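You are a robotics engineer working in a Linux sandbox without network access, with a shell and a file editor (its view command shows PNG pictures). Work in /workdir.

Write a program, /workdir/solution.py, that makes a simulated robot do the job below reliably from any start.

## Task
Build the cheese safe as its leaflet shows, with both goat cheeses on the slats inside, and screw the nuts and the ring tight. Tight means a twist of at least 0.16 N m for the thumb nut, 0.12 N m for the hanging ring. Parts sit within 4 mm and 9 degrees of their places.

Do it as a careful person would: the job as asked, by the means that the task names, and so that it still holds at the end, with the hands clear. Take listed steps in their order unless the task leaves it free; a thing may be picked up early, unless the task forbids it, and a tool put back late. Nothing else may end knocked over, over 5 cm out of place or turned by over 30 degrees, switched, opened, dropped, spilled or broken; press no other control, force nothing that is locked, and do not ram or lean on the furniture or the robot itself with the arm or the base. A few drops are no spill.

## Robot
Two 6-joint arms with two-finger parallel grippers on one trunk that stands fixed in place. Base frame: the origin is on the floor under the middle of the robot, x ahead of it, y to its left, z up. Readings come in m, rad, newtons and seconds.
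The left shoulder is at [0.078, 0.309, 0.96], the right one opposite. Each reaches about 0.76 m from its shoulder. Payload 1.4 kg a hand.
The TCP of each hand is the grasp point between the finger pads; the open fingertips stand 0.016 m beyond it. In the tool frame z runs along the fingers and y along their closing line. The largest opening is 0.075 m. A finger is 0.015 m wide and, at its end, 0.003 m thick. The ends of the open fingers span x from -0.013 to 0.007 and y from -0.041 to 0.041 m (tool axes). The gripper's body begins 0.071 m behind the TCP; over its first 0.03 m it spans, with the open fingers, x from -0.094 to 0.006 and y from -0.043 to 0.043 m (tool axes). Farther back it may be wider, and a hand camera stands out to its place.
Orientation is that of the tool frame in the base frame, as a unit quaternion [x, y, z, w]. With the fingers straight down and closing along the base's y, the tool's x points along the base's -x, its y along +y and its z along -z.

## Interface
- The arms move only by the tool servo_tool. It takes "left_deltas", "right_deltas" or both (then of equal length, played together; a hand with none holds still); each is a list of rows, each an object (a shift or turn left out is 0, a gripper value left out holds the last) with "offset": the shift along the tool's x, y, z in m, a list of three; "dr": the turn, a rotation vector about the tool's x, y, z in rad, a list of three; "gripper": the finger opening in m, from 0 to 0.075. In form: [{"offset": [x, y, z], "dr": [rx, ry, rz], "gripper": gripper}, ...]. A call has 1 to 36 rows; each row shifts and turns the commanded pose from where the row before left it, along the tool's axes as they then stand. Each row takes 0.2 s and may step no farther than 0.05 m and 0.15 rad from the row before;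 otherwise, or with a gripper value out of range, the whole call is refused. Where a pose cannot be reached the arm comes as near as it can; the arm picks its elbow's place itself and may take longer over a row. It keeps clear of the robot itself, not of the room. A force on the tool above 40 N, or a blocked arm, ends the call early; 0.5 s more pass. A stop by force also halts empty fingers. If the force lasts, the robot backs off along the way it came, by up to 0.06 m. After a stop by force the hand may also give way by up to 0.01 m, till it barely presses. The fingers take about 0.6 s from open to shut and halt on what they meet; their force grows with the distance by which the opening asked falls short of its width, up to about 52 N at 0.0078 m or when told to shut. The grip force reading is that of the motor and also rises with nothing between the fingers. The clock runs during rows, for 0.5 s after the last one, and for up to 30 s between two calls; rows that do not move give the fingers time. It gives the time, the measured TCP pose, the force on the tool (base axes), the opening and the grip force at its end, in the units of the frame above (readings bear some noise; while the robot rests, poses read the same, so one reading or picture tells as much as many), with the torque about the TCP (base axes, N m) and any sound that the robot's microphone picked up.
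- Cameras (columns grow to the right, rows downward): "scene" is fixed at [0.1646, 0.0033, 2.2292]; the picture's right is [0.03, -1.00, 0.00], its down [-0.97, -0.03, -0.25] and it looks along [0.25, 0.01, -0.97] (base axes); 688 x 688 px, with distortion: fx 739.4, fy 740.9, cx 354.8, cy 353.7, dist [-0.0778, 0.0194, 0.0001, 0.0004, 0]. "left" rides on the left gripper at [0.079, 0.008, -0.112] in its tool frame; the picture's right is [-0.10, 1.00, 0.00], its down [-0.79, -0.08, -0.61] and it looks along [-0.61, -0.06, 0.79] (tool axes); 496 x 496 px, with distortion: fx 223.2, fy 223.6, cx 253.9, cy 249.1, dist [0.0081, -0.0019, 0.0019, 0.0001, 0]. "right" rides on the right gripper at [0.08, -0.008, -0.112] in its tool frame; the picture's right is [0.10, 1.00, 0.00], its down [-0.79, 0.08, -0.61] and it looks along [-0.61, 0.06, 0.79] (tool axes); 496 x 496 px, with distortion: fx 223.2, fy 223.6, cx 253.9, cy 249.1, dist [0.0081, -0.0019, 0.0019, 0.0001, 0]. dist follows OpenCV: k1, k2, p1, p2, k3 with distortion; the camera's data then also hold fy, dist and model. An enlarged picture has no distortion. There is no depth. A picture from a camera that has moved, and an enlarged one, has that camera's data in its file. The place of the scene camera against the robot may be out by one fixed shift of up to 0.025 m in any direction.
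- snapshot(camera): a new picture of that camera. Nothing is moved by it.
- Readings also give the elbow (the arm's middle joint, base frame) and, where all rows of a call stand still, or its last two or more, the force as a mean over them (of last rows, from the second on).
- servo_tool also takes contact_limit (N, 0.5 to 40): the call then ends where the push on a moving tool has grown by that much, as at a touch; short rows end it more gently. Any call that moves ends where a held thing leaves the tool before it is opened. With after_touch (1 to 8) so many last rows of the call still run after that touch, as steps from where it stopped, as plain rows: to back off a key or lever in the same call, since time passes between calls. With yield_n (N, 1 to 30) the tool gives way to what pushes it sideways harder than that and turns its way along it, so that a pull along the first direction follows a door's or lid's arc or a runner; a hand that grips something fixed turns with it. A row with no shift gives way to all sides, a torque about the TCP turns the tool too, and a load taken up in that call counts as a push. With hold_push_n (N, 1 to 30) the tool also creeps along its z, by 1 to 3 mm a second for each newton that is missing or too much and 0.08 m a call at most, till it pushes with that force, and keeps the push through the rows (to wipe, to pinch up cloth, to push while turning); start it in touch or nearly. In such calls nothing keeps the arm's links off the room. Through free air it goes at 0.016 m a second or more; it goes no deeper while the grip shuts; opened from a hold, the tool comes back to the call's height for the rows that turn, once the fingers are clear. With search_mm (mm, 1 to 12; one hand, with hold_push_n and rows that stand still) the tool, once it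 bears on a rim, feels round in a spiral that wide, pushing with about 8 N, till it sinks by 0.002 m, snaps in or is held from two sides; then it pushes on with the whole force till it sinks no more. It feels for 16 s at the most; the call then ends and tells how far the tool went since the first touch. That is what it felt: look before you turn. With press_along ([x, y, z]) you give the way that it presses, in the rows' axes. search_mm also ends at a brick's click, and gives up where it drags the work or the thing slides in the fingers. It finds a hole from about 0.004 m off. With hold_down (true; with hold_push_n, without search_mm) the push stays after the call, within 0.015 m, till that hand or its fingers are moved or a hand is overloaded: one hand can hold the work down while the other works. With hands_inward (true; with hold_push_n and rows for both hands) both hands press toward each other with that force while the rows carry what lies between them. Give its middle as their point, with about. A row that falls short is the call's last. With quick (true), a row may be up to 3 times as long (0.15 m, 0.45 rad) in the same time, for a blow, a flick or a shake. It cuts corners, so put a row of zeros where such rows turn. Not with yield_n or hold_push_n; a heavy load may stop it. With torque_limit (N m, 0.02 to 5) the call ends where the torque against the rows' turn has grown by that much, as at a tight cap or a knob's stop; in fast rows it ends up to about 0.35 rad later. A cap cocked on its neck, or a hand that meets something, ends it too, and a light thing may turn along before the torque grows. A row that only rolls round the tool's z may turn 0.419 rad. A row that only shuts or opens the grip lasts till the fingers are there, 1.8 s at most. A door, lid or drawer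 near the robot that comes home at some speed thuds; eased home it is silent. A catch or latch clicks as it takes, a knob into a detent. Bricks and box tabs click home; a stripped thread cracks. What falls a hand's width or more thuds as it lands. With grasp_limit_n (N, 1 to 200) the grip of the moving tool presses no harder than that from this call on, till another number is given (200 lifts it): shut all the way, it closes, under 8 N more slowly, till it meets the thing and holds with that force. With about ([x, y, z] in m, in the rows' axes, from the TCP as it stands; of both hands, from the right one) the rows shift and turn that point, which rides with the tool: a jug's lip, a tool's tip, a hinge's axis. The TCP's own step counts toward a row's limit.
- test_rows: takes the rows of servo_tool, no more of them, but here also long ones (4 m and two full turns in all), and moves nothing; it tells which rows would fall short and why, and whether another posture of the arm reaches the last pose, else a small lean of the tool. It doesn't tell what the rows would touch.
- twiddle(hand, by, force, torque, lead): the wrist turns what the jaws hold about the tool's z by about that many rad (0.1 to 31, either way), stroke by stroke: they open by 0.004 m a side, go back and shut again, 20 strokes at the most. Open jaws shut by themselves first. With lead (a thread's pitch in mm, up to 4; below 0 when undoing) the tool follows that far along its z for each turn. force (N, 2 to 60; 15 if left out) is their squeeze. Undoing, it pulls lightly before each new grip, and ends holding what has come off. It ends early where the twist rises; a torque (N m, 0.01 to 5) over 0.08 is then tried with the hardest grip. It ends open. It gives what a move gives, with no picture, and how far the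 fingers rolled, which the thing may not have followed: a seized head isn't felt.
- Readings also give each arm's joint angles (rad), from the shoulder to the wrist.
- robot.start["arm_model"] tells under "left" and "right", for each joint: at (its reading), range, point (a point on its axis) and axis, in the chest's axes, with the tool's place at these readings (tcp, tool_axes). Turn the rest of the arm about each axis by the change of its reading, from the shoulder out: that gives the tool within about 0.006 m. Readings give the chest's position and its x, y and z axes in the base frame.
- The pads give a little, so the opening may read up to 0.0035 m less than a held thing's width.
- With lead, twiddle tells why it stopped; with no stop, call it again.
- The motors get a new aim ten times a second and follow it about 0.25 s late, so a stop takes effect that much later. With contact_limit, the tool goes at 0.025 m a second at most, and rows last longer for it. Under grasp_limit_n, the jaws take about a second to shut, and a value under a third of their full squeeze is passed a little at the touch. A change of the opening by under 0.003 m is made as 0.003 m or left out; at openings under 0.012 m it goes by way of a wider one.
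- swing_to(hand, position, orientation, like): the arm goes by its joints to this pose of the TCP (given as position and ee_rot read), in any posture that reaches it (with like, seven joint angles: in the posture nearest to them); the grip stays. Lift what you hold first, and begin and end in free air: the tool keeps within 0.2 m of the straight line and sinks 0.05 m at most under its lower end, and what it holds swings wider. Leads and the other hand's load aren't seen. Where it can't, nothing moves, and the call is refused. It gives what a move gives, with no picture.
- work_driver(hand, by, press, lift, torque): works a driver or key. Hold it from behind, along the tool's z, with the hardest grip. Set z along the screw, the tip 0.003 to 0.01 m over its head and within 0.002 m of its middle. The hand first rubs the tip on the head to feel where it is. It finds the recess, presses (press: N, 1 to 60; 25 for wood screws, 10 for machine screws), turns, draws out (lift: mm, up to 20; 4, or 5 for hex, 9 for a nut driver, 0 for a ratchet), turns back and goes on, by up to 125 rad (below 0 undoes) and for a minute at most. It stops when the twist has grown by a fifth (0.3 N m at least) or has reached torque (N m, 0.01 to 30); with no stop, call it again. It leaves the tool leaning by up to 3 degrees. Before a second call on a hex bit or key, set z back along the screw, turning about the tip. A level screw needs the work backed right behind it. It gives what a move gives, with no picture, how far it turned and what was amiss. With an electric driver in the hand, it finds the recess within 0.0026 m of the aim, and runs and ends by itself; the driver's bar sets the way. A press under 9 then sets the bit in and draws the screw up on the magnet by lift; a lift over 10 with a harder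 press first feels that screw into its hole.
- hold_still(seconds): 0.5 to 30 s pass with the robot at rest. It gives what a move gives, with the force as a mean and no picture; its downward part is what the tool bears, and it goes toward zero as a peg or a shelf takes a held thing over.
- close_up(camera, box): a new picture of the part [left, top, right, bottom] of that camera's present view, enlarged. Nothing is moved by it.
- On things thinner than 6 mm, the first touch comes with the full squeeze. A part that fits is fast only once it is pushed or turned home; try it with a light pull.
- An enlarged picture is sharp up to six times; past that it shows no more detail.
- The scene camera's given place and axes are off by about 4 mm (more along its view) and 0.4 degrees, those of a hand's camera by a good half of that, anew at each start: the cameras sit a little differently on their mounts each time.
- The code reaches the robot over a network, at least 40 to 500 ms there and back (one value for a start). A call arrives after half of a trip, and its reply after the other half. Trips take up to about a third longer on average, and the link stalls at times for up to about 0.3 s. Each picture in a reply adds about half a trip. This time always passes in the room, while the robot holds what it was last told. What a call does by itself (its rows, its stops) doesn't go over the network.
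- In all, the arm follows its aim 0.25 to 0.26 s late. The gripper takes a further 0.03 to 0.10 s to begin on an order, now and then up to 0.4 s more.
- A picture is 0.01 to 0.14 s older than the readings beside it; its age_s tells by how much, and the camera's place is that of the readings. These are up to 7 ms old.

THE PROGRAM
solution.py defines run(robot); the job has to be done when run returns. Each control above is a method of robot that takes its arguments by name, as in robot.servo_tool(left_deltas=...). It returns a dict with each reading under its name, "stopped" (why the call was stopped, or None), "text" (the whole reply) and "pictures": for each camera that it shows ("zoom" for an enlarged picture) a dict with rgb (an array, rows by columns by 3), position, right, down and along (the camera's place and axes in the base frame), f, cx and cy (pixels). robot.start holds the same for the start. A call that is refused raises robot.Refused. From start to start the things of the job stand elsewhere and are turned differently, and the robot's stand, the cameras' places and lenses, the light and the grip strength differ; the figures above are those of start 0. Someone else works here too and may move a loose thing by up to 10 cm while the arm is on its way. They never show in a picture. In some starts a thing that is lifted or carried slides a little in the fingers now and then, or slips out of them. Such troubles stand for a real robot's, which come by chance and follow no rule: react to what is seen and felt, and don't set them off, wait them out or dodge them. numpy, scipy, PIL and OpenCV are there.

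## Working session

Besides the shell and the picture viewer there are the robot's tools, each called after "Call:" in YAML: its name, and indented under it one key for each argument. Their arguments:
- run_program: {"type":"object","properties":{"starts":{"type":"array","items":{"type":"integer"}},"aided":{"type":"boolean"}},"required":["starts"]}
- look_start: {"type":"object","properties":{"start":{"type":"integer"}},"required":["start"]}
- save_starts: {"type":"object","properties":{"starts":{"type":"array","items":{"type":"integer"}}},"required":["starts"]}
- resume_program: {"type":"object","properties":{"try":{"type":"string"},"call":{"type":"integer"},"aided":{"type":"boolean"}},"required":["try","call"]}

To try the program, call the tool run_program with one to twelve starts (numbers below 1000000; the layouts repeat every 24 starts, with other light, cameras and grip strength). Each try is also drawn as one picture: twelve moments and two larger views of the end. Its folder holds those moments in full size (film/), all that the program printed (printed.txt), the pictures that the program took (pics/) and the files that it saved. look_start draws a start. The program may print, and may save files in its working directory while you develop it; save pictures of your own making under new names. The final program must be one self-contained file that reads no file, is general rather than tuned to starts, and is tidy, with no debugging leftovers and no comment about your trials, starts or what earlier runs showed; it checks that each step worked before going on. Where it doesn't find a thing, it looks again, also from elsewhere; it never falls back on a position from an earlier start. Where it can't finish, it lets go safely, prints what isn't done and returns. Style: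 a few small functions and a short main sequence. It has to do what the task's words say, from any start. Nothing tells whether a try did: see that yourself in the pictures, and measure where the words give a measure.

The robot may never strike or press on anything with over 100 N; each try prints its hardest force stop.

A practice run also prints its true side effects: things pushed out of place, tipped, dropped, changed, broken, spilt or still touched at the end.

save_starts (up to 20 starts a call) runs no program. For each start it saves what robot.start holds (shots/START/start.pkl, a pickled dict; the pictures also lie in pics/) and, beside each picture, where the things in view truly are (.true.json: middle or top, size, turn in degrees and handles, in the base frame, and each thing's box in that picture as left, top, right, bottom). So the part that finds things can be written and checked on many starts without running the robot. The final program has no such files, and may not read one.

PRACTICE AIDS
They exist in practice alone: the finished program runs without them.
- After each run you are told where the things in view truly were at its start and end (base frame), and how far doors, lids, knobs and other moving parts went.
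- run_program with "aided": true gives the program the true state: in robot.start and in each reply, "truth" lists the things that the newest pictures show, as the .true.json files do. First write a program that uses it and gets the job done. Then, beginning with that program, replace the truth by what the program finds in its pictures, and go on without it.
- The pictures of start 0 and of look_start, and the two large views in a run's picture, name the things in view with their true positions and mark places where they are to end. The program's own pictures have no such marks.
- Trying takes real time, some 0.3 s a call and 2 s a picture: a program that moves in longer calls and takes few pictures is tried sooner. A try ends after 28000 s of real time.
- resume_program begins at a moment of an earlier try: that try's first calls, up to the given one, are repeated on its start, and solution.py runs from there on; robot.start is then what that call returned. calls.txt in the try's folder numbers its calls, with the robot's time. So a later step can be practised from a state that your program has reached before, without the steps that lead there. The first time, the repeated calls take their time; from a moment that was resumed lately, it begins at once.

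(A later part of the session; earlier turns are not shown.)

Call:
run_program:
  starts: [161,162,163,166,177,191,168,180,188,169,174,175]

```text
start 161: the program ran to its end; ended at 2969 s after 1212 calls; force stops 0; side effects: none; picture: runs/037_start161/film.png
truly, at the start (base frame, m): grooved post middle [0.509, -0.215, 0.79], turned -161.0 degrees; gauze panel middle [0.62, -0.245, 0.793], turned 0.0 degrees; oak slat middle [0.382, 0.375, 0.746], turned 30.0 degrees; grooved post middle [0.723, -0.38, 0.79], turned 100.0 degrees; gauze panel middle [0.62, -0.295, 0.793], turned 0.0 degrees; oak slat middle [0.53, 0.454, 0.746], turned -104.0 degrees; grooved post middle [0.45, -0.259, 0.79], turned -70.0 degrees; gauze panel middle [0.62, -0.345, 0.793], turned 0.0 degrees; oak slat middle [0.427, 0.289, 0.746], turned -96.0 degrees; grooved post middle [0.407, -0.346, 0.79], turned -147.0 degrees; gauze panel middle [0.62, -0.395, 0.793], turned 0.0 degrees; oak slat middle [0.425, 0.235, 0.746], turned -92.0 degrees; small goat cheese middle [0.425, 0.172, 0.757], turned -164.0 degrees; small goat cheese middle [0.396, 0.055, 0.757], turned -115.0 degrees; cheese safe roof middle [0.631, 0.252, 0.758], turned -113.0 degrees; thumb nut middle [0.432, -0.206, 0.747], turned 166.0 degrees
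truly, at the end (base frame, m): grooved post middle [0.494, 0.026, 0.81], turned 178.0 degrees; gauze panel middle [0.41, -0.126, 0.809], turned -2.0 degrees; oak slat middle [0.415, 0.0, 0.772], turned 88.0 degrees; grooved post middle [0.488, -0.13, 0.81], turned 88.0 degrees; gauze panel middle [0.492, -0.054, 0.809], turned 88.0 degrees; oak slat middle [0.411, -0.1, 0.772], turned -92.0 degrees; grooved post middle [0.332, -0.124, 0.81], turned 0.0 degrees; gauze panel middle [0.415, 0.029, 0.809], turned -2.0 degrees; oak slat middle [0.412, -0.066, 0.772], turned -92.0 degrees; grooved post middle [0.338, 0.031, 0.81], turned -93.0 degrees; gauze panel middle [0.335, -0.046, 0.809], turned 88.0 degrees; oak slat middle [0.414, -0.033, 0.772], turned -92.0 degrees; small goat cheese middle [0.416, -0.015, 0.795], turned 142.0 degrees; small goat cheese middle [0.412, -0.081, 0.795], turned -101.0 degrees; cheese safe roof middle [0.413, -0.049, 0.878], turned 178.0 degrees; thumb nut middle [0.333, -0.124, 0.879], turned -92.0 degrees
1211 t2962 r4182 end DONE

start 162: the program ran to its end; ended at 2795 s after 1223 calls; force stops 0; side effects: none; picture: runs/037_start162/film.png
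truly, at the start (base frame, m): grooved post middle [0.489, -0.339, 0.79], turned -29.0 degrees; gauze panel middle [0.62, -0.345, 0.793], turned 0.0 degrees; oak slat middle [0.589, 0.354, 0.746], turned -6.0 degrees; grooved post middle [0.512, -0.292, 0.79], turned -92.0 degrees; gauze panel middle [0.62, -0.395, 0.793], turned 0.0 degrees; oak slat middle [0.415, 0.144, 0.746], turned -88.0 degrees; grooved post middle [0.38, -0.527, 0.79], turned -128.0 degrees; gauze panel middle [0.62, -0.445, 0.793], turned 0.0 degrees; oak slat middle [0.405, 0.105, 0.746], turned -94.0 degrees; grooved post middle [0.417, -0.254, 0.79], turned 34.0 degrees; gauze panel middle [0.62, -0.495, 0.793], turned 0.0 degrees; oak slat middle [0.494, 0.053, 0.746], turned 178.0 degrees; small goat cheese middle [0.396, 0.343, 0.757], turned 99.0 degrees; small goat cheese middle [0.386, -0.034, 0.757], turned -114.0 degrees; cheese safe roof middle [0.622, 0.14, 0.758], turned -92.0 degrees; thumb nut middle [0.367, -0.103, 0.747], turned 8.0 degrees
truly, at the end (base frame, m): grooved post middle [0.337, -0.07, 0.81], turned -92.0 degrees; gauze panel middle [0.41, -0.227, 0.809], turned -2.0 degrees; oak slat middle [0.412, -0.199, 0.772], turned 88.0 degrees; grooved post middle [0.333, -0.224, 0.81], turned 0.0 degrees; gauze panel middle [0.49, -0.151, 0.809], turned 88.0 degrees; oak slat middle [0.412, -0.166, 0.772], turned -92.0 degrees; grooved post middle [0.494, -0.074, 0.81], turned 176.0 degrees; gauze panel middle [0.414, -0.071, 0.809], turned -1.0 degrees; oak slat middle [0.414, -0.099, 0.772], turned -91.0 degrees; grooved post middle [0.489, -0.229, 0.81], turned 87.0 degrees; gauze panel middle [0.335, -0.147, 0.809], turned 88.0 degrees; oak slat middle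 [0.416, -0.133, 0.772], turned -91.0 degrees; small goat cheese middle [0.414, -0.186, 0.795], turned 64.0 degrees; small goat cheese middle [0.414, -0.116, 0.795], turned 86.0 degrees; cheese safe roof middle [0.414, -0.149, 0.878], turned -91.0 degrees; thumb nut middle [0.338, -0.069, 0.879], turned -67.0 degrees
260 t568 r1040 trouble Failed('the cheese is not where it should be')
1222 t2790 r3935 end DONE

start 163: the program ran to its end; ended at 1762 s after 798 calls; force stops 0; side effects: wj post1 on the floor; picture: runs/037_start163/film.png
truly, at the start (base frame, m): grooved post middle [0.502, -0.182, 0.79], turned 156.0 degrees; gauze panel middle [0.67, -0.195, 0.793], turned 0.0 degrees; oak slat middle [0.438, 0.485, 0.746], turned -39.0 degrees; grooved post middle [0.47, 0.015, 0.79], turned -20.0 degrees; gauze panel middle [0.67, -0.245, 0.793], turned 0.0 degrees; oak slat middle [0.691, 0.437, 0.746], turned 65.0 degrees; grooved post middle [0.499, -0.32, 0.79], turned 151.0 degrees; gauze panel middle [0.67, -0.295, 0.793], turned 0.0 degrees; oak slat middle [0.51, 0.188, 0.746], turned 9.0 degrees; grooved post middle [0.567, -0.357, 0.79], turned 150.0 degrees; gauze panel middle [0.67, -0.345, 0.793], turned 0.0 degrees; oak slat middle [0.503, 0.338, 0.746], turned -70.0 degrees; small goat cheese middle [0.444, 0.209, 0.757], turned -84.0 degrees; small goat cheese middle [0.427, 0.114, 0.757], turned -90.0 degrees; cheese safe roof middle [0.684, 0.242, 0.758], turned -85.0 degrees; thumb nut middle [0.395, 0.013, 0.747], turned -107.0 degrees
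truly, at the end (base frame, m): grooved post middle [0.542, 0.076, 0.81], turned 179.0 degrees; gauze panel middle [0.67, -0.195, 0.793], turned 0.0 degrees; oak slat middle [0.465, 0.015, 0.772], turned -90.0 degrees; grooved post middle [0.412, 0.828, 0.013], turned 5.0 degrees; gauze panel middle [0.67, -0.245, 0.793], turned 0.0 degrees; oak slat middle [0.464, -0.051, 0.772], turned 90.0 degrees; grooved post middle [0.543, -0.079, 0.81], turned 90.0 degrees; gauze panel middle [0.67, -0.295, 0.793], turned 0.0 degrees; oak slat middle [0.463, 0.048, 0.772], turned 90.0 degrees; grooved post middle [0.387, 0.075, 0.81], turned -90.0 degrees; gauze panel middle [0.67, -0.345, 0.793], turned 0.0 degrees; oak slat middle [0.467, -0.018, 0.772], turned -90.0 degrees; small goat cheese middle [0.463, 0.032, 0.795], turned 98.0 degrees; small goat cheese middle [0.463, -0.033, 0.795], turned 47.0 degrees; cheese safe roof middle [0.684, 0.242, 0.758], turned -85.0 degrees; thumb nut middle [0.47, 0.278, 0.747], turned -91.0 degrees
290 t628 r1220 trouble Failed('the post is not where it should be')
510 t1078 r2133 trouble Failed('a post is not found')
597 t1318 r2659 trouble Failed('a post is not found')
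665 t1448 r2838 trouble Failed('a post is not found')
744 t1630 r3103 trouble Failed('a post is not found')
798 t1762 r3326 trouble Failed('a post is not found')
798 t1762 r3326 end CRASH RuntimeError('dev abort')

start 166: the program ran to its end; ended at 2838 s after 1139 calls; force stops 0; side effects: none; picture: runs/037_start166/film.png
truly, at the start (base frame, m): grooved post middle [0.361, -0.206, 0.79], turned 28.0 degrees; gauze panel middle [0.62, -0.345, 0.793], turned 0.0 degrees; oak slat middle [0.585, 0.312, 0.746], turned -68.0 degrees; grooved post middle [0.508, -0.446, 0.79], turned 98.0 degrees; gauze panel middle [0.62, -0.395, 0.793], turned 0.0 degrees; oak slat middle [0.46, 0.232, 0.746], turned -17.0 degrees; grooved post middle [0.401, -0.399, 0.79], turned -58.0 degrees; gauze panel middle [0.62, -0.445, 0.793], turned 0.0 degrees; oak slat middle [0.359, 0.336, 0.746], turned -167.0 degrees; grooved post middle [0.375, -0.339, 0.79], turned -45.0 degrees; gauze panel middle [0.62, -0.495, 0.793], turned 0.0 degrees; oak slat middle [0.398, 0.129, 0.746], turned -113.0 degrees; small goat cheese middle [0.451, 0.025, 0.757], turned -98.0 degrees; small goat cheese middle [0.363, 0.001, 0.757], turned -119.0 degrees; cheese safe roof middle [0.602, 0.132, 0.758], turned -91.0 degrees; thumb nut middle [0.614, -0.005, 0.747], turned -179.0 degrees
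truly, at the end (base frame, m): grooved post middle [0.338, -0.074, 0.81], turned -90.0 degrees; oak slat middle [0.417, -0.136, 0.772], turned -90.0 degrees; oak slat middle [0.416, -0.201, 0.772], turned -90.0 degrees; gauze panel middle [0.417, -0.075, 0.809], turned 0.0 degrees; oak slat middle [0.418, -0.103, 0.772], turned -90.0 degrees; grooved post middle [0.495, -0.075, 0.81], turned 179.0 degrees; oak slat middle [0.417, -0.17, 0.772], turned -90.0 degrees; small goat cheese middle [0.416, -0.186, 0.795], turned -147.0 degrees; small goat cheese middle [0.417, -0.121, 0.795], turned 58.0 degrees; cheese safe roof middle [0.415, -0.151, 0.878], turned -90.0 degrees; thumb nut middle [0.338, -0.074, 0.879], turned -178.0 degrees; thumb nut middle [0.494, -0.074, 0.879], turned 160.0 degrees; thumb nut middle [0.494, -0.23, 0.879], turned -59.0 degrees; thumb nut middle [0.338, -0.23, 0.879], turned 28.0 degrees; hanging ring middle [0.416, -0.151, 0.914], turned 12.0 degrees
533 t1140 r2362 trouble Failed('the nut is not where it should be')
790 t1838 r3215 trouble Failed('the nut has slipped out')
1138 t2833 r4170 end DONE

start 177: the program ran to its end; ended at 4086 s after 2073 calls; force stops 0; side effects: none; picture: runs/037_start177/film.png
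truly, at the start (base frame, m): grooved post middle [0.5, -0.369, 0.79], turned 24.0 degrees; gauze panel middle [0.62, -0.295, 0.793], turned 0.0 degrees; oak slat middle [0.515, 0.329, 0.746], turned -82.0 degrees; grooved post middle [0.454, -0.436, 0.79], turned 146.0 degrees; gauze panel middle [0.62, -0.345, 0.793], turned 0.0 degrees; oak slat middle [0.451, 0.24, 0.746], turned -101.0 degrees; grooved post middle [0.494, 0.035, 0.79], turned 174.0 degrees; gauze panel middle [0.62, -0.395, 0.793], turned 0.0 degrees; oak slat middle [0.419, 0.395, 0.746], turned -114.0 degrees; grooved post middle [0.501, -0.523, 0.79], turned -98.0 degrees; gauze panel middle [0.62, -0.445, 0.793], turned 0.0 degrees; oak slat middle [0.445, 0.195, 0.746], turned -91.0 degrees; small goat cheese middle [0.486, 0.12, 0.757], turned 158.0 degrees; small goat cheese middle [0.527, -0.246, 0.757], turned 179.0 degrees; cheese safe roof middle [0.651, 0.176, 0.758], turned 176.0 degrees; thumb nut middle [0.368, -0.229, 0.747], turned -116.0 degrees
truly, at the end (base frame, m): grooved post middle [0.49, -0.095, 0.81], turned 89.0 degrees; gauze panel middle [0.413, -0.094, 0.809], turned -2.0 degrees; oak slat middle [0.418, 0.034, 0.772], turned -92.0 degrees; grooved post middle [0.339, 0.065, 0.81], turned -91.0 degrees; gauze panel middle [0.627, -0.398, 0.771], turned 0.0 degrees; oak slat middle [0.415, -0.033, 0.772], turned -92.0 degrees; grooved post middle [0.496, 0.06, 0.81], turned 177.0 degrees; gauze panel middle [0.492, -0.018, 0.809], turned 87.0 degrees; oak slat middle [0.417, 0.001, 0.772], turned -91.0 degrees; grooved post middle [0.334, -0.09, 0.81], turned -2.0 degrees; gauze panel middle [0.627, -0.368, 0.765], turned 8.0 degrees; oak slat middle [0.415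, -0.066, 0.772], turned -92.0 degrees; small goat cheese middle [0.415, 0.018, 0.795], turned 86.0 degrees; small goat cheese middle [0.414, -0.05, 0.795], turned 173.0 degrees; cheese safe roof middle [0.651, 0.176, 0.758], turned 176.0 degrees; thumb nut middle [0.368, -0.229, 0.747], turned -116.0 degrees
83 t166 r299 trouble Failed('no way to get at a nut')
110 t189 r368 trouble Failed('no way to get at a nut')
131 t189 r454 trouble Failed('no way to get at a nut')
192 t328 r615 trouble Failed('the nut has slipped out')
249 t450 r888 trouble Failed('the nut is not where it should be')
726 t1416 r2607 trouble Failed('the cheese has slipped out')
1106 t2251 r3846 trouble Failed('the panel is not where it should be')
2073 t4086 r5650 end CRASH RuntimeError('dev abort')

start 191: the program ran to its end; ended at 2410 s after 1153 calls; force stops 0; side effects: none; picture: runs/037_start191/film.png
truly, at the start (base frame, m): grooved post middle [0.538, -0.658, 0.79], turned -108.0 degrees; gauze panel middle [0.47, -0.395, 0.793], turned 0.0 degrees; oak slat middle [0.233, 0.267, 0.746], turned 31.0 degrees; grooved post middle [0.283, -0.341, 0.79], turned 95.0 degrees; gauze panel middle [0.47, -0.445, 0.793], turned 0.0 degrees; oak slat middle [0.252, 0.13, 0.746], turned -97.0 degrees; grooved post middle [0.255, -0.249, 0.79], turned -176.0 degrees; gauze panel middle [0.47, -0.495, 0.793], turned 0.0 degrees; oak slat middle [0.28, -0.073, 0.746], turned -101.0 degrees; grooved post middle [0.253, -0.398, 0.79], turned 52.0 degrees; gauze panel middle [0.47, -0.545, 0.793], turned 0.0 degrees; oak slat middle [0.309, 0.038, 0.746], turned 12.0 degrees; small goat cheese middle [0.351, 0.253, 0.757], turned -84.0 degrees; small goat cheese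 middle [0.573, -0.143, 0.757], turned -96.0 degrees; cheese safe roof middle [0.485, 0.064, 0.758], turned -107.0 degrees; thumb nut middle [0.172, -0.053, 0.747], turned 49.0 degrees
truly, at the end (base frame, m): grooved post middle [0.342, -0.123, 0.81], turned -90.0 degrees; gauze panel middle [0.419, -0.279, 0.809], turned 0.0 degrees; oak slat middle [0.421, -0.151, 0.772], turned -90.0 degrees; grooved post middle [0.498, -0.123, 0.81], turned 179.0 degrees; gauze panel middle [0.42, -0.123, 0.809], turned 0.0 degrees; oak slat middle [0.42, -0.184, 0.772], turned -90.0 degrees; grooved post middle [0.498, -0.279, 0.81], turned 89.0 degrees; gauze panel middle [0.342, -0.201, 0.809], turned 90.0 degrees; oak slat middle [0.42, -0.25, 0.772], turned -90.0 degrees; grooved post middle [0.342, -0.278, 0.81], turned -1.0 degrees; gauze panel middle [0.498, -0.202, 0.809], turned 90.0 degrees; oak slat middle [0.42, -0.217, 0.772], turned -90.0 degrees; small goat cheese middle [0.422, -0.233, 0.795], turned -98.0 degrees; small goat cheese middle [0.42, -0.167, 0.795], turned -20.0 degrees; cheese safe roof middle [0.42, -0.201, 0.878], turned -90.0 degrees; thumb nut middle [0.172, -0.053, 0.747], turned 49.0 degrees
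255 t524 r1232 trouble Failed('the cheese is not in its seat')
960 t2043 r3402 trouble Failed('a nut is not found')
1005 t2129 r3479 trouble Failed('a nut is not found')
1057 t2225 r3568 trouble Failed('a nut is not found')
1104 t2312 r3641 trouble Failed('a nut is not found')
1153 t2410 r3719 trouble Failed('a nut is not found')
1153 t2410 r3719 end CRASH RuntimeError('dev abort')

start 168: the program ran to its end; ended at 2728 s after 1224 calls; force stops 0; side effects: none; picture: runs/037_start168/film.png
truly, at the start (base frame, m): grooved post middle [0.51, -0.37, 0.79], turned -33.0 degrees; gauze panel middle [0.67, -0.245, 0.793], turned 0.0 degrees; oak slat middle [0.539, 0.501, 0.746], turned 73.0 degrees; grooved post middle [0.504, -0.221, 0.79], turned 21.0 degrees; gauze panel middle [0.67, -0.295, 0.793], turned 0.0 degrees; oak slat middle [0.429, 0.35, 0.746], turned -65.0 degrees; grooved post middle [0.792, -0.421, 0.79], turned -42.0 degrees; gauze panel middle [0.67, -0.345, 0.793], turned 0.0 degrees; oak slat middle [0.46, 0.291, 0.746], turned -92.0 degrees; grooved post middle [0.525, -0.469, 0.79], turned -130.0 degrees; gauze panel middle [0.67, -0.395, 0.793], turned 0.0 degrees; oak slat middle [0.452, 0.261, 0.746], turned -89.0 degrees; small goat cheese middle [0.45, 0.192, 0.757], turned -99.0 degrees; small goat cheese middle [0.459, -0.006, 0.757], turned 61.0 degrees; cheese safe roof middle [0.695, 0.301, 0.758], turned 111.0 degrees; thumb nut middle [0.518, 0.098, 0.747], turned -15.0 degrees
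truly, at the end (base frame, m): grooved post middle [0.37, 0.028, 0.81], turned -82.0 degrees; gauze panel middle [0.532, -0.033, 0.809], turned 96.0 degrees; oak slat middle [0.462, -0.09, 0.772], turned 96.0 degrees; grooved post middle [0.541, -0.11, 0.81], turned 99.0 degrees; gauze panel middle [0.462, -0.118, 0.809], turned 6.0 degrees; oak slat middle [0.45, 0.009, 0.772], turned -85.0 degrees; grooved post middle [0.386, -0.126, 0.81], turned 6.0 degrees; gauze panel middle [0.448, 0.037, 0.809], turned 6.0 degrees; oak slat middle [0.454, -0.023, 0.772], turned -84.0 degrees; grooved post middle [0.525, 0.044, 0.81], turned -177.0 degrees; gauze panel middle [0.378, -0.048, 0.809], turned 96.0 degrees; oak slat middle [0.456, -0.057, 0.772], turned -84.0 degrees; small goat cheese middle [0.451, -0.005, 0.795], turned -110.0 degrees; small goat cheese middle [0.457, -0.071, 0.795], turned 50.0 degrees; cheese safe roof middle [0.456, -0.04, 0.878], turned 95.0 degrees; thumb nut middle [0.525, 0.045, 0.879], turned 36.0 degrees
1223 t2722 r4023 end DONE

start 180: the program ran to its end; ended at 2769 s after 1155 calls; force stops 0; side effects: none; picture: runs/037_start180/film.png
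truly, at the start (base frame, m): grooved post middle [0.459, -0.305, 0.79], turned -50.0 degrees; gauze panel middle [0.62, -0.145, 0.793], turned 0.0 degrees; oak slat middle [0.408, 0.379, 0.746], turned 90.0 degrees; grooved post middle [0.519, -0.398, 0.79], turned -110.0 degrees; gauze panel middle [0.62, -0.195, 0.793], turned 0.0 degrees; oak slat middle [0.485, 0.573, 0.746], turned -74.0 degrees; grooved post middle [0.625, -0.083, 0.79], turned 38.0 degrees; gauze panel middle [0.62, -0.245, 0.793], turned 0.0 degrees; oak slat middle [0.462, 0.231, 0.746], turned -13.0 degrees; grooved post middle [0.574, -0.394, 0.79], turned -83.0 degrees; gauze panel middle [0.62, -0.295, 0.793], turned 0.0 degrees; oak slat middle [0.417, 0.34, 0.746], turned -97.0 degrees; small goat cheese middle [0.374, 0.251, 0.757], turned 112.0 degrees; small goat cheese middle [0.351, 0.113, 0.757], turned -10.0 degrees; cheese safe roof middle [0.627, 0.364, 0.758], turned -73.0 degrees; thumb nut middle [0.415, 0.113, 0.747], turned -140.0 degrees
truly, at the end (base frame, m): grooved post middle [0.502, -0.029, 0.81], turned 91.0 degrees; oak slat middle [0.424, 0.066, 0.772], turned 90.0 degrees; grooved post middle [0.346, -0.029, 0.81], turned -1.0 degrees; oak slat middle [0.425, -0.002, 0.772], turned -90.0 degrees; gauze panel middle [0.424, -0.029, 0.809], turned 0.0 degrees; oak slat middle [0.423, 0.098, 0.772], turned -90.0 degrees; grooved post middle [0.347, 0.126, 0.81], turned -87.0 degrees; gauze panel middle [0.502, 0.047, 0.809], turned 90.0 degrees; oak slat middle [0.424, 0.031, 0.772], turned -90.0 degrees; small goat cheese middle [0.426, 0.081, 0.795], turned 83.0 degrees; small goat cheese middle [0.424, 0.015, 0.795], turned 0.0 degrees; cheese safe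 roof middle [0.425, 0.049, 0.878], turned -90.0 degrees; thumb nut middle [0.346, 0.127, 0.879], turned -34.0 degrees; thumb nut middle [0.502, 0.126, 0.879], turned 31.0 degrees; thumb nut middle [0.502, -0.03, 0.879], turned -30.0 degrees; thumb nut middle [0.346, -0.029, 0.879], turned 46.0 degrees
1154 t2763 r3626 end DONE

start 188: the program ran to its end; ended at 2576 s after 1171 calls; force stops 0; side effects: none; picture: runs/037_start188/film.png
truly, at the start (base frame, m): grooved post middle [0.349, -0.393, 0.79], turned -136.0 degrees; gauze panel middle [0.62, -0.345, 0.793], turned 0.0 degrees; oak slat middle [0.681, 0.263, 0.746], turned -142.0 degrees; grooved post middle [0.489, -0.518, 0.79], turned -36.0 degrees; gauze panel middle [0.62, -0.395, 0.793], turned 0.0 degrees; oak slat middle [0.384, 0.261, 0.746], turned -79.0 degrees; grooved post middle [0.673, -0.287, 0.79], turned 145.0 degrees; gauze panel middle [0.62, -0.445, 0.793], turned 0.0 degrees; oak slat middle [0.412, 0.328, 0.746], turned 80.0 degrees; grooved post middle [0.36, -0.328, 0.79], turned -44.0 degrees; gauze panel middle [0.62, -0.495, 0.793], turned 0.0 degrees; oak slat middle [0.485, 0.032, 0.746], turned 166.0 degrees; small goat cheese middle [0.402, 0.069, 0.757], turned 3.0 degrees; small goat cheese middle [0.421, -0.091, 0.757], turned -19.0 degrees; cheese safe roof middle [0.62, 0.091, 0.758], turned -91.0 degrees; thumb nut middle [0.362, -0.208, 0.747], turned -45.0 degrees
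truly, at the end (base frame, m): grooved post middle [0.495, -0.076, 0.81], turned 178.0 degrees; gauze panel middle [0.493, -0.153, 0.809], turned 89.0 degrees; oak slat middle [0.417, -0.201, 0.772], turned 89.0 degrees; grooved post middle [0.493, -0.23, 0.81], turned 90.0 degrees; gauze panel middle [0.417, -0.075, 0.809], turned -1.0 degrees; oak slat middle [0.418, -0.135, 0.772], turned -91.0 degrees; grooved post middle [0.341, -0.073, 0.81], turned -95.0 degrees; gauze panel middle [0.414, -0.229, 0.809], turned -1.0 degrees; oak slat middle [0.417, -0.102, 0.772], turned 89.0 degrees; grooved post middle [0.338, -0.228, 0.81], turned 2.0 degrees; gauze panel middle [0.338, -0.149, 0.809], turned 89.0 degrees; oak slat middle [0.417, -0.168, 0.772], turned 89.0 degrees; small goat cheese middle [0.415, -0.182, 0.795], turned 146.0 degrees; small goat cheese middle [0.416, -0.117, 0.795], turned 161.0 degrees; cheese safe roof middle [0.416, -0.15, 0.878], turned -91.0 degrees; thumb nut middle [0.496, -0.075, 0.879], turned 25.0 degrees
1170 t2569 r3619 end DONE

start 169: the program ran to its end; ended at 2726 s after 1072 calls; force stops 0; side effects: none; picture: runs/037_start169/film.png
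truly, at the start (base frame, m): grooved post middle [0.619, -0.576, 0.79], turned -76.0 degrees; gauze panel middle [0.47, -0.395, 0.793], turned 0.0 degrees; oak slat middle [0.254, 0.173, 0.746], turned -97.0 degrees; grooved post middle [0.308, -0.425, 0.79], turned 13.0 degrees; gauze panel middle [0.47, -0.445, 0.793], turned 0.0 degrees; oak slat middle [0.352, 0.253, 0.746], turned 19.0 degrees; grooved post middle [0.199, -0.325, 0.79], turned -126.0 degrees; gauze panel middle [0.47, -0.495, 0.793], turned 0.0 degrees; oak slat middle [0.224, -0.034, 0.746], turned 174.0 degrees; grooved post middle [0.298, -0.529, 0.79], turned 117.0 degrees; gauze panel middle [0.47, -0.545, 0.793], turned 0.0 degrees; oak slat middle [0.243, -0.193, 0.746], turned 32.0 degrees; small goat cheese middle [0.329, 0.043, 0.757], turned 123.0 degrees; small goat cheese middle [0.312, -0.058, 0.757], turned -89.0 degrees; cheese safe roof middle [0.519, 0.107, 0.758], turned -91.0 degrees; thumb nut middle [0.241, -0.51, 0.747], turned 179.0 degrees
truly, at the end (base frame, m): grooved post middle [0.344, -0.124, 0.81], turned -90.0 degrees; gauze panel middle [0.419, -0.279, 0.809], turned 0.0 degrees; oak slat middle [0.42, -0.252, 0.772], turned 90.0 degrees; grooved post middle [0.5, -0.125, 0.81], turned -178.0 degrees; gauze panel middle [0.422, -0.125, 0.809], turned -1.0 degrees; oak slat middle [0.421, -0.186, 0.772], turned 90.0 degrees; grooved post middle [0.343, -0.279, 0.81], turned 0.0 degrees; gauze panel middle [0.344, -0.202, 0.809], turned 89.0 degrees; oak slat middle [0.422, -0.153, 0.772], turned -90.0 degrees; grooved post middle [0.499, -0.281, 0.81], turned 88.0 degrees; gauze panel middle [0.5, -0.204, 0.809], turned 90.0 degrees; oak slat middle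 [0.421, -0.218, 0.772], turned 90.0 degrees; small goat cheese middle [0.42, -0.235, 0.795], turned -117.0 degrees; small goat cheese middle [0.421, -0.169, 0.795], turned 136.0 degrees; cheese safe roof middle [0.422, -0.203, 0.878], turned -90.0 degrees; thumb nut middle [0.499, -0.281, 0.879], turned -88.0 degrees
100 t240 r590 trouble Failed('the slat is not where it should be')
464 t1046 r2202 trouble Failed('the panel is not in its seat')
1070 t2712 r3953 end DONE

start 174: the program ran to its end; ended at 2501 s after 1111 calls; force stops 1, the hardest at 43 N; side effects: none; picture: runs/037_start174/film.png
truly, at the start (base frame, m): grooved post middle [0.4, -0.315, 0.79], turned 98.0 degrees; gauze panel middle [0.67, -0.295, 0.793], turned 0.0 degrees; oak slat middle [0.462, 0.31, 0.746], turned -91.0 degrees; grooved post middle [0.421, -0.437, 0.79], turned 169.0 degrees; gauze panel middle [0.67, -0.345, 0.793], turned 0.0 degrees; oak slat middle [0.455, 0.392, 0.746], turned 109.0 degrees; grooved post middle [0.562, -0.263, 0.79], turned 120.0 degrees; gauze panel middle [0.67, -0.395, 0.793], turned 0.0 degrees; oak slat middle [0.448, 0.221, 0.746], turned -91.0 degrees; grooved post middle [0.713, -0.532, 0.79], turned 167.0 degrees; gauze panel middle [0.67, -0.445, 0.793], turned 0.0 degrees; oak slat middle [0.469, 0.176, 0.746], turned -100.0 degrees; small goat cheese middle [0.433, 0.028, 0.757], turned -164.0 degrees; small goat cheese middle [0.45, -0.109, 0.757], turned 73.0 degrees; cheese safe roof middle [0.677, 0.219, 0.758], turned 117.0 degrees; thumb nut middle [0.484, -0.266, 0.747], turned 48.0 degrees
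truly, at the end (base frame, m): grooved post middle [0.546, -0.176, 0.81], turned 90.0 degrees; gauze panel middle [0.47, -0.177, 0.809], turned 1.0 degrees; oak slat middle [0.469, -0.149, 0.772], turned -89.0 degrees; gauze panel middle [0.545, -0.097, 0.809], turned 91.0 degrees; oak slat middle [0.467, -0.082, 0.772], turned 91.0 degrees; grooved post middle [0.388, -0.023, 0.81], turned -90.0 degrees; gauze panel middle [0.466, -0.022, 0.809], turned 1.0 degrees; oak slat middle [0.467, -0.049, 0.772], turned -89.0 degrees; grooved post middle [0.391, -0.178, 0.81], turned 0.0 degrees; gauze panel middle [0.39, -0.102, 0.809], turned 91.0 degrees; oak slat middle [0.468, -0.116, 0.772], turned -89.0 degrees; small goat cheese middle [0.467, -0.131, 0.795], turned 169.0 degrees; small goat cheese middle [0.467, -0.067, 0.795], turned -6.0 degrees; cheese safe roof middle [0.468, -0.099, 0.878], turned 91.0 degrees; thumb nut middle [0.544, -0.019, 0.879], turned 48.0 degrees; thumb nut middle [0.388, -0.022, 0.879], turned -8.0 degrees
690 t1446 r2487 trouble Failed('the right arm does not reach that far')
1104 t2488 r3605 trouble Failed('the right arm was stopped: stopped in row 4 (right hand): the force on the tool passed its limit 
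1105 t2490 r3607 trouble Failed('the right arm does not reach that far')
1106 t2491 r3608 trouble Failed('the right arm does not reach that far')
1107 t2492 r3610 trouble Failed('the right arm does not reach that far')
1108 t2493 r3611 trouble Failed('the right arm does not reach that far')
1109 t2494 r3613 trouble Failed('the right arm does not reach that far')
1109 t2494 r3613 end CRASH RuntimeError('dev abort')

start 175: the program ran to its end; ended at 2802 s after 1224 calls; force stops 0; side effects: none; picture: runs/037_start175/film.png
truly, at the start (base frame, m): grooved post middle [0.434, -0.206, 0.79], turned 81.0 degrees; gauze panel middle [0.62, -0.345, 0.793], turned 0.0 degrees; oak slat middle [0.432, 0.048, 0.746], turned 111.0 degrees; grooved post middle [0.4, -0.268, 0.79], turned 101.0 degrees; gauze panel middle [0.62, -0.395, 0.793], turned 0.0 degrees; oak slat middle [0.483, 0.361, 0.746], turned 91.0 degrees; grooved post middle [0.374, -0.521, 0.79], turned -94.0 degrees; gauze panel middle [0.62, -0.445, 0.793], turned 0.0 degrees; oak slat middle [0.561, 0.163, 0.746], turned 19.0 degrees; grooved post middle [0.693, -0.555, 0.79], turned 158.0 degrees; gauze panel middle [0.62, -0.495, 0.793], turned 0.0 degrees; oak slat middle [0.425, 0.173, 0.746], turned -109.0 degrees; small goat cheese middle [0.4, 0.261, 0.757], turned -49.0 degrees; small goat cheese middle [0.41, -0.047, 0.757], turned -177.0 degrees; cheese safe roof middle [0.741, 0.18, 0.758], turned -82.0 degrees; thumb nut middle [0.347, -0.05, 0.747], turned 133.0 degrees
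truly, at the end (base frame, m): grooved post middle [0.346, -0.067, 0.81], turned -89.0 degrees; gauze panel middle [0.501, -0.148, 0.809], turned 89.0 degrees; oak slat middle [0.424, -0.164, 0.772], turned 89.0 degrees; grooved post middle [0.5, -0.225, 0.81], turned 88.0 degrees; gauze panel middle [0.425, -0.069, 0.809], turned -1.0 degrees; oak slat middle [0.424, -0.097, 0.772], turned 89.0 degrees; grooved post middle [0.345, -0.223, 0.81], turned -1.0 degrees; gauze panel middle [0.423, -0.224, 0.809], turned -1.0 degrees; oak slat middle [0.421, -0.196, 0.772], turned 90.0 degrees; grooved post middle [0.502, -0.069, 0.81], turned 177.0 degrees; gauze panel middle [0.346, -0.147, 0.809], turned 90.0 degrees; oak slat middle [0.422, -0.13, 0.772], turned -91.0 degrees; small goat cheese middle [0.423, -0.182, 0.795], turned 164.0 degrees; small goat cheese middle [0.424, -0.115, 0.795], turned 78.0 degrees; cheese safe roof middle [0.423, -0.146, 0.878], turned -91.0 degrees; thumb nut middle [0.502, -0.069, 0.879], turned 141.0 degrees
1223 t2796 r4118 end DONE
```

```bash
cd /workdir; awk '$1>=280 && $1<=400' runs/037_start163/log.txt | grep -v "look s\|find " | cut -c1-170 | uniq | head -90
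```

```text
281 t614 r1197 look l+r cheese 1.20 base 1.43
281 t614 r1197 line up [-1.9 -0.7  1.7 -0.2  0.2  0.3]
282 t616 r1198 sent l3 F[ 2 -1  3] g54.3 
284 t616 r1205 look l+r cheese 1.15 base 1.40
284 t616 r1205 lowered cheese 0 [ 2.   1.3  0.3  1.5  0.6 -0.6] [ 2.4 -1.1  2.8]
285 t619 r1206 sent l1 F[0 0 0] g66.3 
286 t621 r1207 sent l4 F[ 0  0 -1] g66.3 
287 t621 r1210 look l cheese 1.46 base 1.37
287 t621 r1210 seated cheese [ 1.7  0.6 -0.5  0.2  0.2  0.1]
287 t621 r1210 step build ['post']
287 t621 r1211 leg post left True 0.8 pitch 60 60
288 t628 r1213 sent l26 F[1 0 1] g41.3 
289 t628 r1214 look l post 0.09
289 t628 r1217 look l post 0.10
290 t628 r1218 look l post 0.09
290 t628 r1220 look l post 0.10
290 t628 r1220 trouble Failed('the post is not where it should be')
291 t631 r1220 sent l1 F[0 0 0] g53.3 
292 t632 r1221 sent l5 F[ 0  0 -1] g53.3 
293 t636 r1223 sent l17 F[ 0  0 -1] g53.3 
294 t642 r1224 sent r23 F[ 0  0 -1] g22.4 
296 t642 r1231 gone post [428.6 381.1 740.5]
310 t658 r1275 sent l24 F[-2 -1 -1] g53.3 
311 t658 r1281 look l roof 1.73 base 1.61 post -1.00 post -1.00 cheese -1.00 slat -1.00 slat -1.00 slat -1.00
312 t658 r1302 confirm post 1.04
313 t658 r1315 confirm post 0.98
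314 t658 r1330 confirm post 1.03
315 t674 r1333 sent r23 F[-2  0  0] g22.4 
316 t674 r1336 look r roof 1.76 base 1.64 post 1.68 post 1.80 cheese 1.56 slat 1.68 slat 1.40 slat 1.44
317 t678 r1343 sent r9 F[1 0 1] g22.4 
318 t678 r1347 look r roof 1.67 base 1.53 cheese 1.46 slat 1.59 slat 1.59 slat 1.57 slat 1.53 nut -1.00
319 t684 r1351 sent r19 F[0 0 0] g22.4 
320 t684 r1353 look r base 1.29 post 1.82 post 1.88 slat 1.57 nut 1.37 post 1.79 panel 1.50 panel 1.42
321 t689 r1364 sent l10 F[-4 -1 -1] g53.3 
322 t689 r1370 look l roof 1.87 base 1.62 post 1.38 post 1.10 cheese 1.62 slat 1.50 slat 1.60 slat -1.00
323 t689 r1393 confirm post 0.73
324 t689 r1415 confirm post 0.7
325 t689 r1426 confirm post 0.67
326 t708 r1428 sent l14 F[-4  2 -2] g53.3 
327 t708 r1430 look l roof 1.84 base 1.58 slat 1.69 slat 1.72 slat 1.52 nut 1.73
328 t712 r1433 sent l11 F[ 4 -1  1] g53.3 
329 t712 r1434 look l roof 1.78 base 1.35
330 t715 r1439 sent r10 F[ 2 -1  0] g22.4 
331 t715 r1442 look r roof 1.86 base 1.54 post 1.66 post 1.70 slat 1.58 slat -1.00 nut 1.79 nut -1.00
332 t715 r1461 confirm post 1.01
333 t715 r1475 confirm post 1.02
334 t715 r1493 confirm post 1.02
335 t715 r1511 confirm post 1.02
336 t715 r1525 confirm post 1.02
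337 t745 r1530 sent r19 F[-6 -2 -2] g22.4 
338 t745 r1532 look r roof 1.89 base 1.54 post 1.88 post -1.00 post 1.78 panel 1.49 panel -1.00 panel 1.52
339 t745 r1538 confirm post 0.51
340 t745 r1541 confirm post 0.38
341 t745 r1543 confirm post 0.38
342 t745 r1545 look r roof 1.89 base 1.59 post 1.88 post -1.00 post 1.79 panel 1.53 panel -1.00 panel 1.54
343 t745 r1551 confirm post 0.49
344 t745 r1554 confirm post 0.35
345 t745 r1555 confirm post 0.41
346 t757 r1556 sent l10 F[3 0 1] g53.3 
347 t757 r1557 look l roof 1.80 base 1.52 nut 1.77
348 t757 r1561 confirm post 0.36
349 t757 r1563 confirm post 0.39
350 t757 r1564 confirm post 0.39
351 t762 r1565 sent l9 F[-5  0 -2] g53.3 
352 t762 r1567 look l roof 1.82 nut -1.00
353 t762 r1573 confirm post 1.21
354 t762 r1588 confirm post 1.2
355 t762 r1595 confirm post 1.22
356 t762 r1597 look l roof 1.84 nut -1.00
357 t762 r1608 confirm post 1.19
358 t778 r1610 sent r10 F[ 2 -1  1] g22.4 
359 t778 r1612 look r post 1.67 nut 1.80 ring 1.68 post 1.62 nut 1.75 panel -1.00 panel 1.27 panel 1.44
360 t778 r1625 confirm post 0.35
361 t778 r1628 confirm post 0.32
362 t778 r1630 confirm post 0.32
363 t788 r1632 sent r14 F[-5  3 -2] g22.4 
364 t788 r1633 look r nut 1.62
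365 t788 r1661 confirm post 0.85
366 t788 r1683 confirm post 0.86
367 t788 r1710 confirm post 0.85
368 t788 r1737 confirm post 0.86
369 t788 r1766 confirm post 0.84
370 t834 r1769 sent r7 F[ 3 -2  0] g22.4 
372 t838 r1771 sent l13 F[1 2 1] g53.3 
373 t838 r1772 look l roof 1.71
374 t838 r1796 confirm post 0.64
375 t838 r1820 confirm post 0.64
376 t838 r1840 confirm post 0.64
377 t857 r1842 sent l8 F[-4 -1 -2] g53.3 
378 t857 r1843 look l roof -1.00
```

```bash
cd /workdir && awk '$1>=1060' runs/037_start174/log.txt | grep -v "look s\|find " | cut -c1-170 | uniq | grep -v "way round\|^ " | tail -48; echo; awk '$1>=680 && $1<=700' runs/037_start174/log.txt | grep -v "look" | cut -c1-150 | head -20
```

```text
1085 t2453 r3554 look r+l ring 1.72 base -1.00
1085 t2453 r3554 line up [ 0.  -0.7  1.7 -0.2  0.1 -0.2]
1086 t2456 r3556 sent r3 F[4 1 0] g5.3 
1088 t2456 r3561 look r+l ring 1.70 base -1.00
1088 t2456 r3561 line up [-0.1 -0.9  0.9 -0.6  0.2 -0.2]
1089 t2458 r3563 sent r3 F[-2  0 -1] g5.3 
1091 t2458 r3565 look r+l ring 1.72 base -1.00
1091 t2458 r3565 line up [-0.2 -0.4  0.1 -0.5  0.2 -0.2]
1092 t2463 r3571 sent r16 F[-4 -1  1] g5.3 
1094 t2463 r3576 look r+l ring 1.73 base -1.00
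1094 t2463 r3576 lowered ring 0.005 [ 0.1  1.   2.4  0.1 -0.2  0.1] [-3.7 -0.8  1.5]
1095 t2472 r3585 sent l32 F[0 1 1] g34.7 
1096 t2477 r3592 sent r21 F[-3 -2  3] g5.3 
1096 t2477 r3592 started 126
1097 t2478 r3592 sent r1 F[0 0 1] g17.3 
1098 t2479 r3593 sent r4 F[-4 -3 -2] g17.3 
1099 t2479 r3594 look r ring 1.67 base -1.00
1099 t2479 r3594 seated ring [   0.1    0.9    7.1   -0.2   -0.  -125.8]
1099 t2479 r3594 step build ['ring']
1099 t2479 r3596 strokes right 188 pitch 7.73
1100 t2483 r3598 sent r5 F[1 1 0] g48.3 
1101 t2483 r3599 look r ring 1.78 base -1.00
1101 t2483 r3599 line up [ 0.2  1.1 -1.  -0.4  0.1 -0.1]
1102 t2486 r3601 sent r5 F[-7 -8 29] g47.4 
1103 t2486 r3602 look r ring 1.08 base -1.00
1103 t2486 r3602 look r ring 1.76 base -1.00
1103 t2486 r3602 shifted ring
1103 t2486 r3602 line up [ 0.4 25.5 24.2 -3.9 -1.  -0.1]
1104 t2488 r3605 sent r4 F[-4 -9 41] g48.1 stopped in row 4 (right hand): the force on the tool passed its limit at 43 N (the readings are from after the stop); the comma
1104 t2488 r3605 trouble Failed('the right arm was stopped: stopped in row 4 (right hand): the force on the tool passed its limit at 43 N (the readings are from after the
1105 t2490 r3606 sent r1 F[-2 -4 16] g59.8 
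1105 t2490 r3607 trouble Failed('the right arm does not reach that far')
1106 t2491 r3608 sent r1 F[-3 -4 17] g71.3 
1106 t2491 r3608 trouble Failed('the right arm does not reach that far')
1107 t2492 r3610 sent r1 F[-4 -6 16] g74.5 
1107 t2492 r3610 trouble Failed('the right arm does not reach that far')
1108 t2493 r3611 sent r1 F[-4 -6 16] g74.5 
1108 t2493 r3611 trouble Failed('the right arm does not reach that far')
1109 t2494 r3612 sent r1 F[-4 -5 16] g74.5 
1109 t2494 r3613 trouble Failed('the right arm does not reach that far')
Traceback (most recent call last):
<run_path>.Failed: the right arm does not reach that far
During handling of the above exception, another exception occurred:
Traceback (most recent call last):
RuntimeError: dev abort
1109 t2494 r3613 end CRASH RuntimeError('dev abort')
1110 t2496 r3614 sent r1 F[-4 -6 16] g74.5 
1111 t2501 r3616 sent r24 F[-1 -2  2] g75.0 

681 t1419 r2448 way round 1.43 1.08
681 t1419 r2448 lowered nut 0.005 [ 0.5  1.2  1.2  0.9 -0.4  0.2] [5.2 1.1 3.3]
682 t1428 r2456 sent l31 F[ 0 -1 -2] g49.5 
683 t1432 r2462 sent r20 F[-4 -4  0] g22.3 
683 t1432 r2462 started 120
684 t1433 r2462 sent r1 F[-2 -2  1] g34.5 
685 t1435 r2463 sent r4 F[1 1 0] g34.5 
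686 t1435 r2465 way round 1.6 1.37
686 t1435 r2465 seated nut [   0.7    0.7    6.3   -0.2   -0.4 -120.3]
686 t1435 r2465 step build ['nut']
686 t1435 r2478 strokes right 120 pitch 37.6
687 t1444 r2481 sent r23 F[-2 -1 -1] g37.5 
688 t1444 r2484 line up [-0.1 -3.5 -3.1  0.3 -0.3 -0.4]
689 t1446 r2484 sent r3 F[-6 -2 -1] g37.5 
690 t1446 r2487 shifted nut
690 t1446 r2487 line up [-5.  -4.9 -3.1  0.1  0.   0.1]
690 t1446 r2487 trouble Failed('the right arm does not reach that far')
691 t1448 r2488 sent r1 F[4 1 0] g49.5 
692 t1450 r2489 sent r8 F[5 2 1] g49.5 
693 t1457 r2492 sent r32 F[-1 -2  2] g49.5 
```

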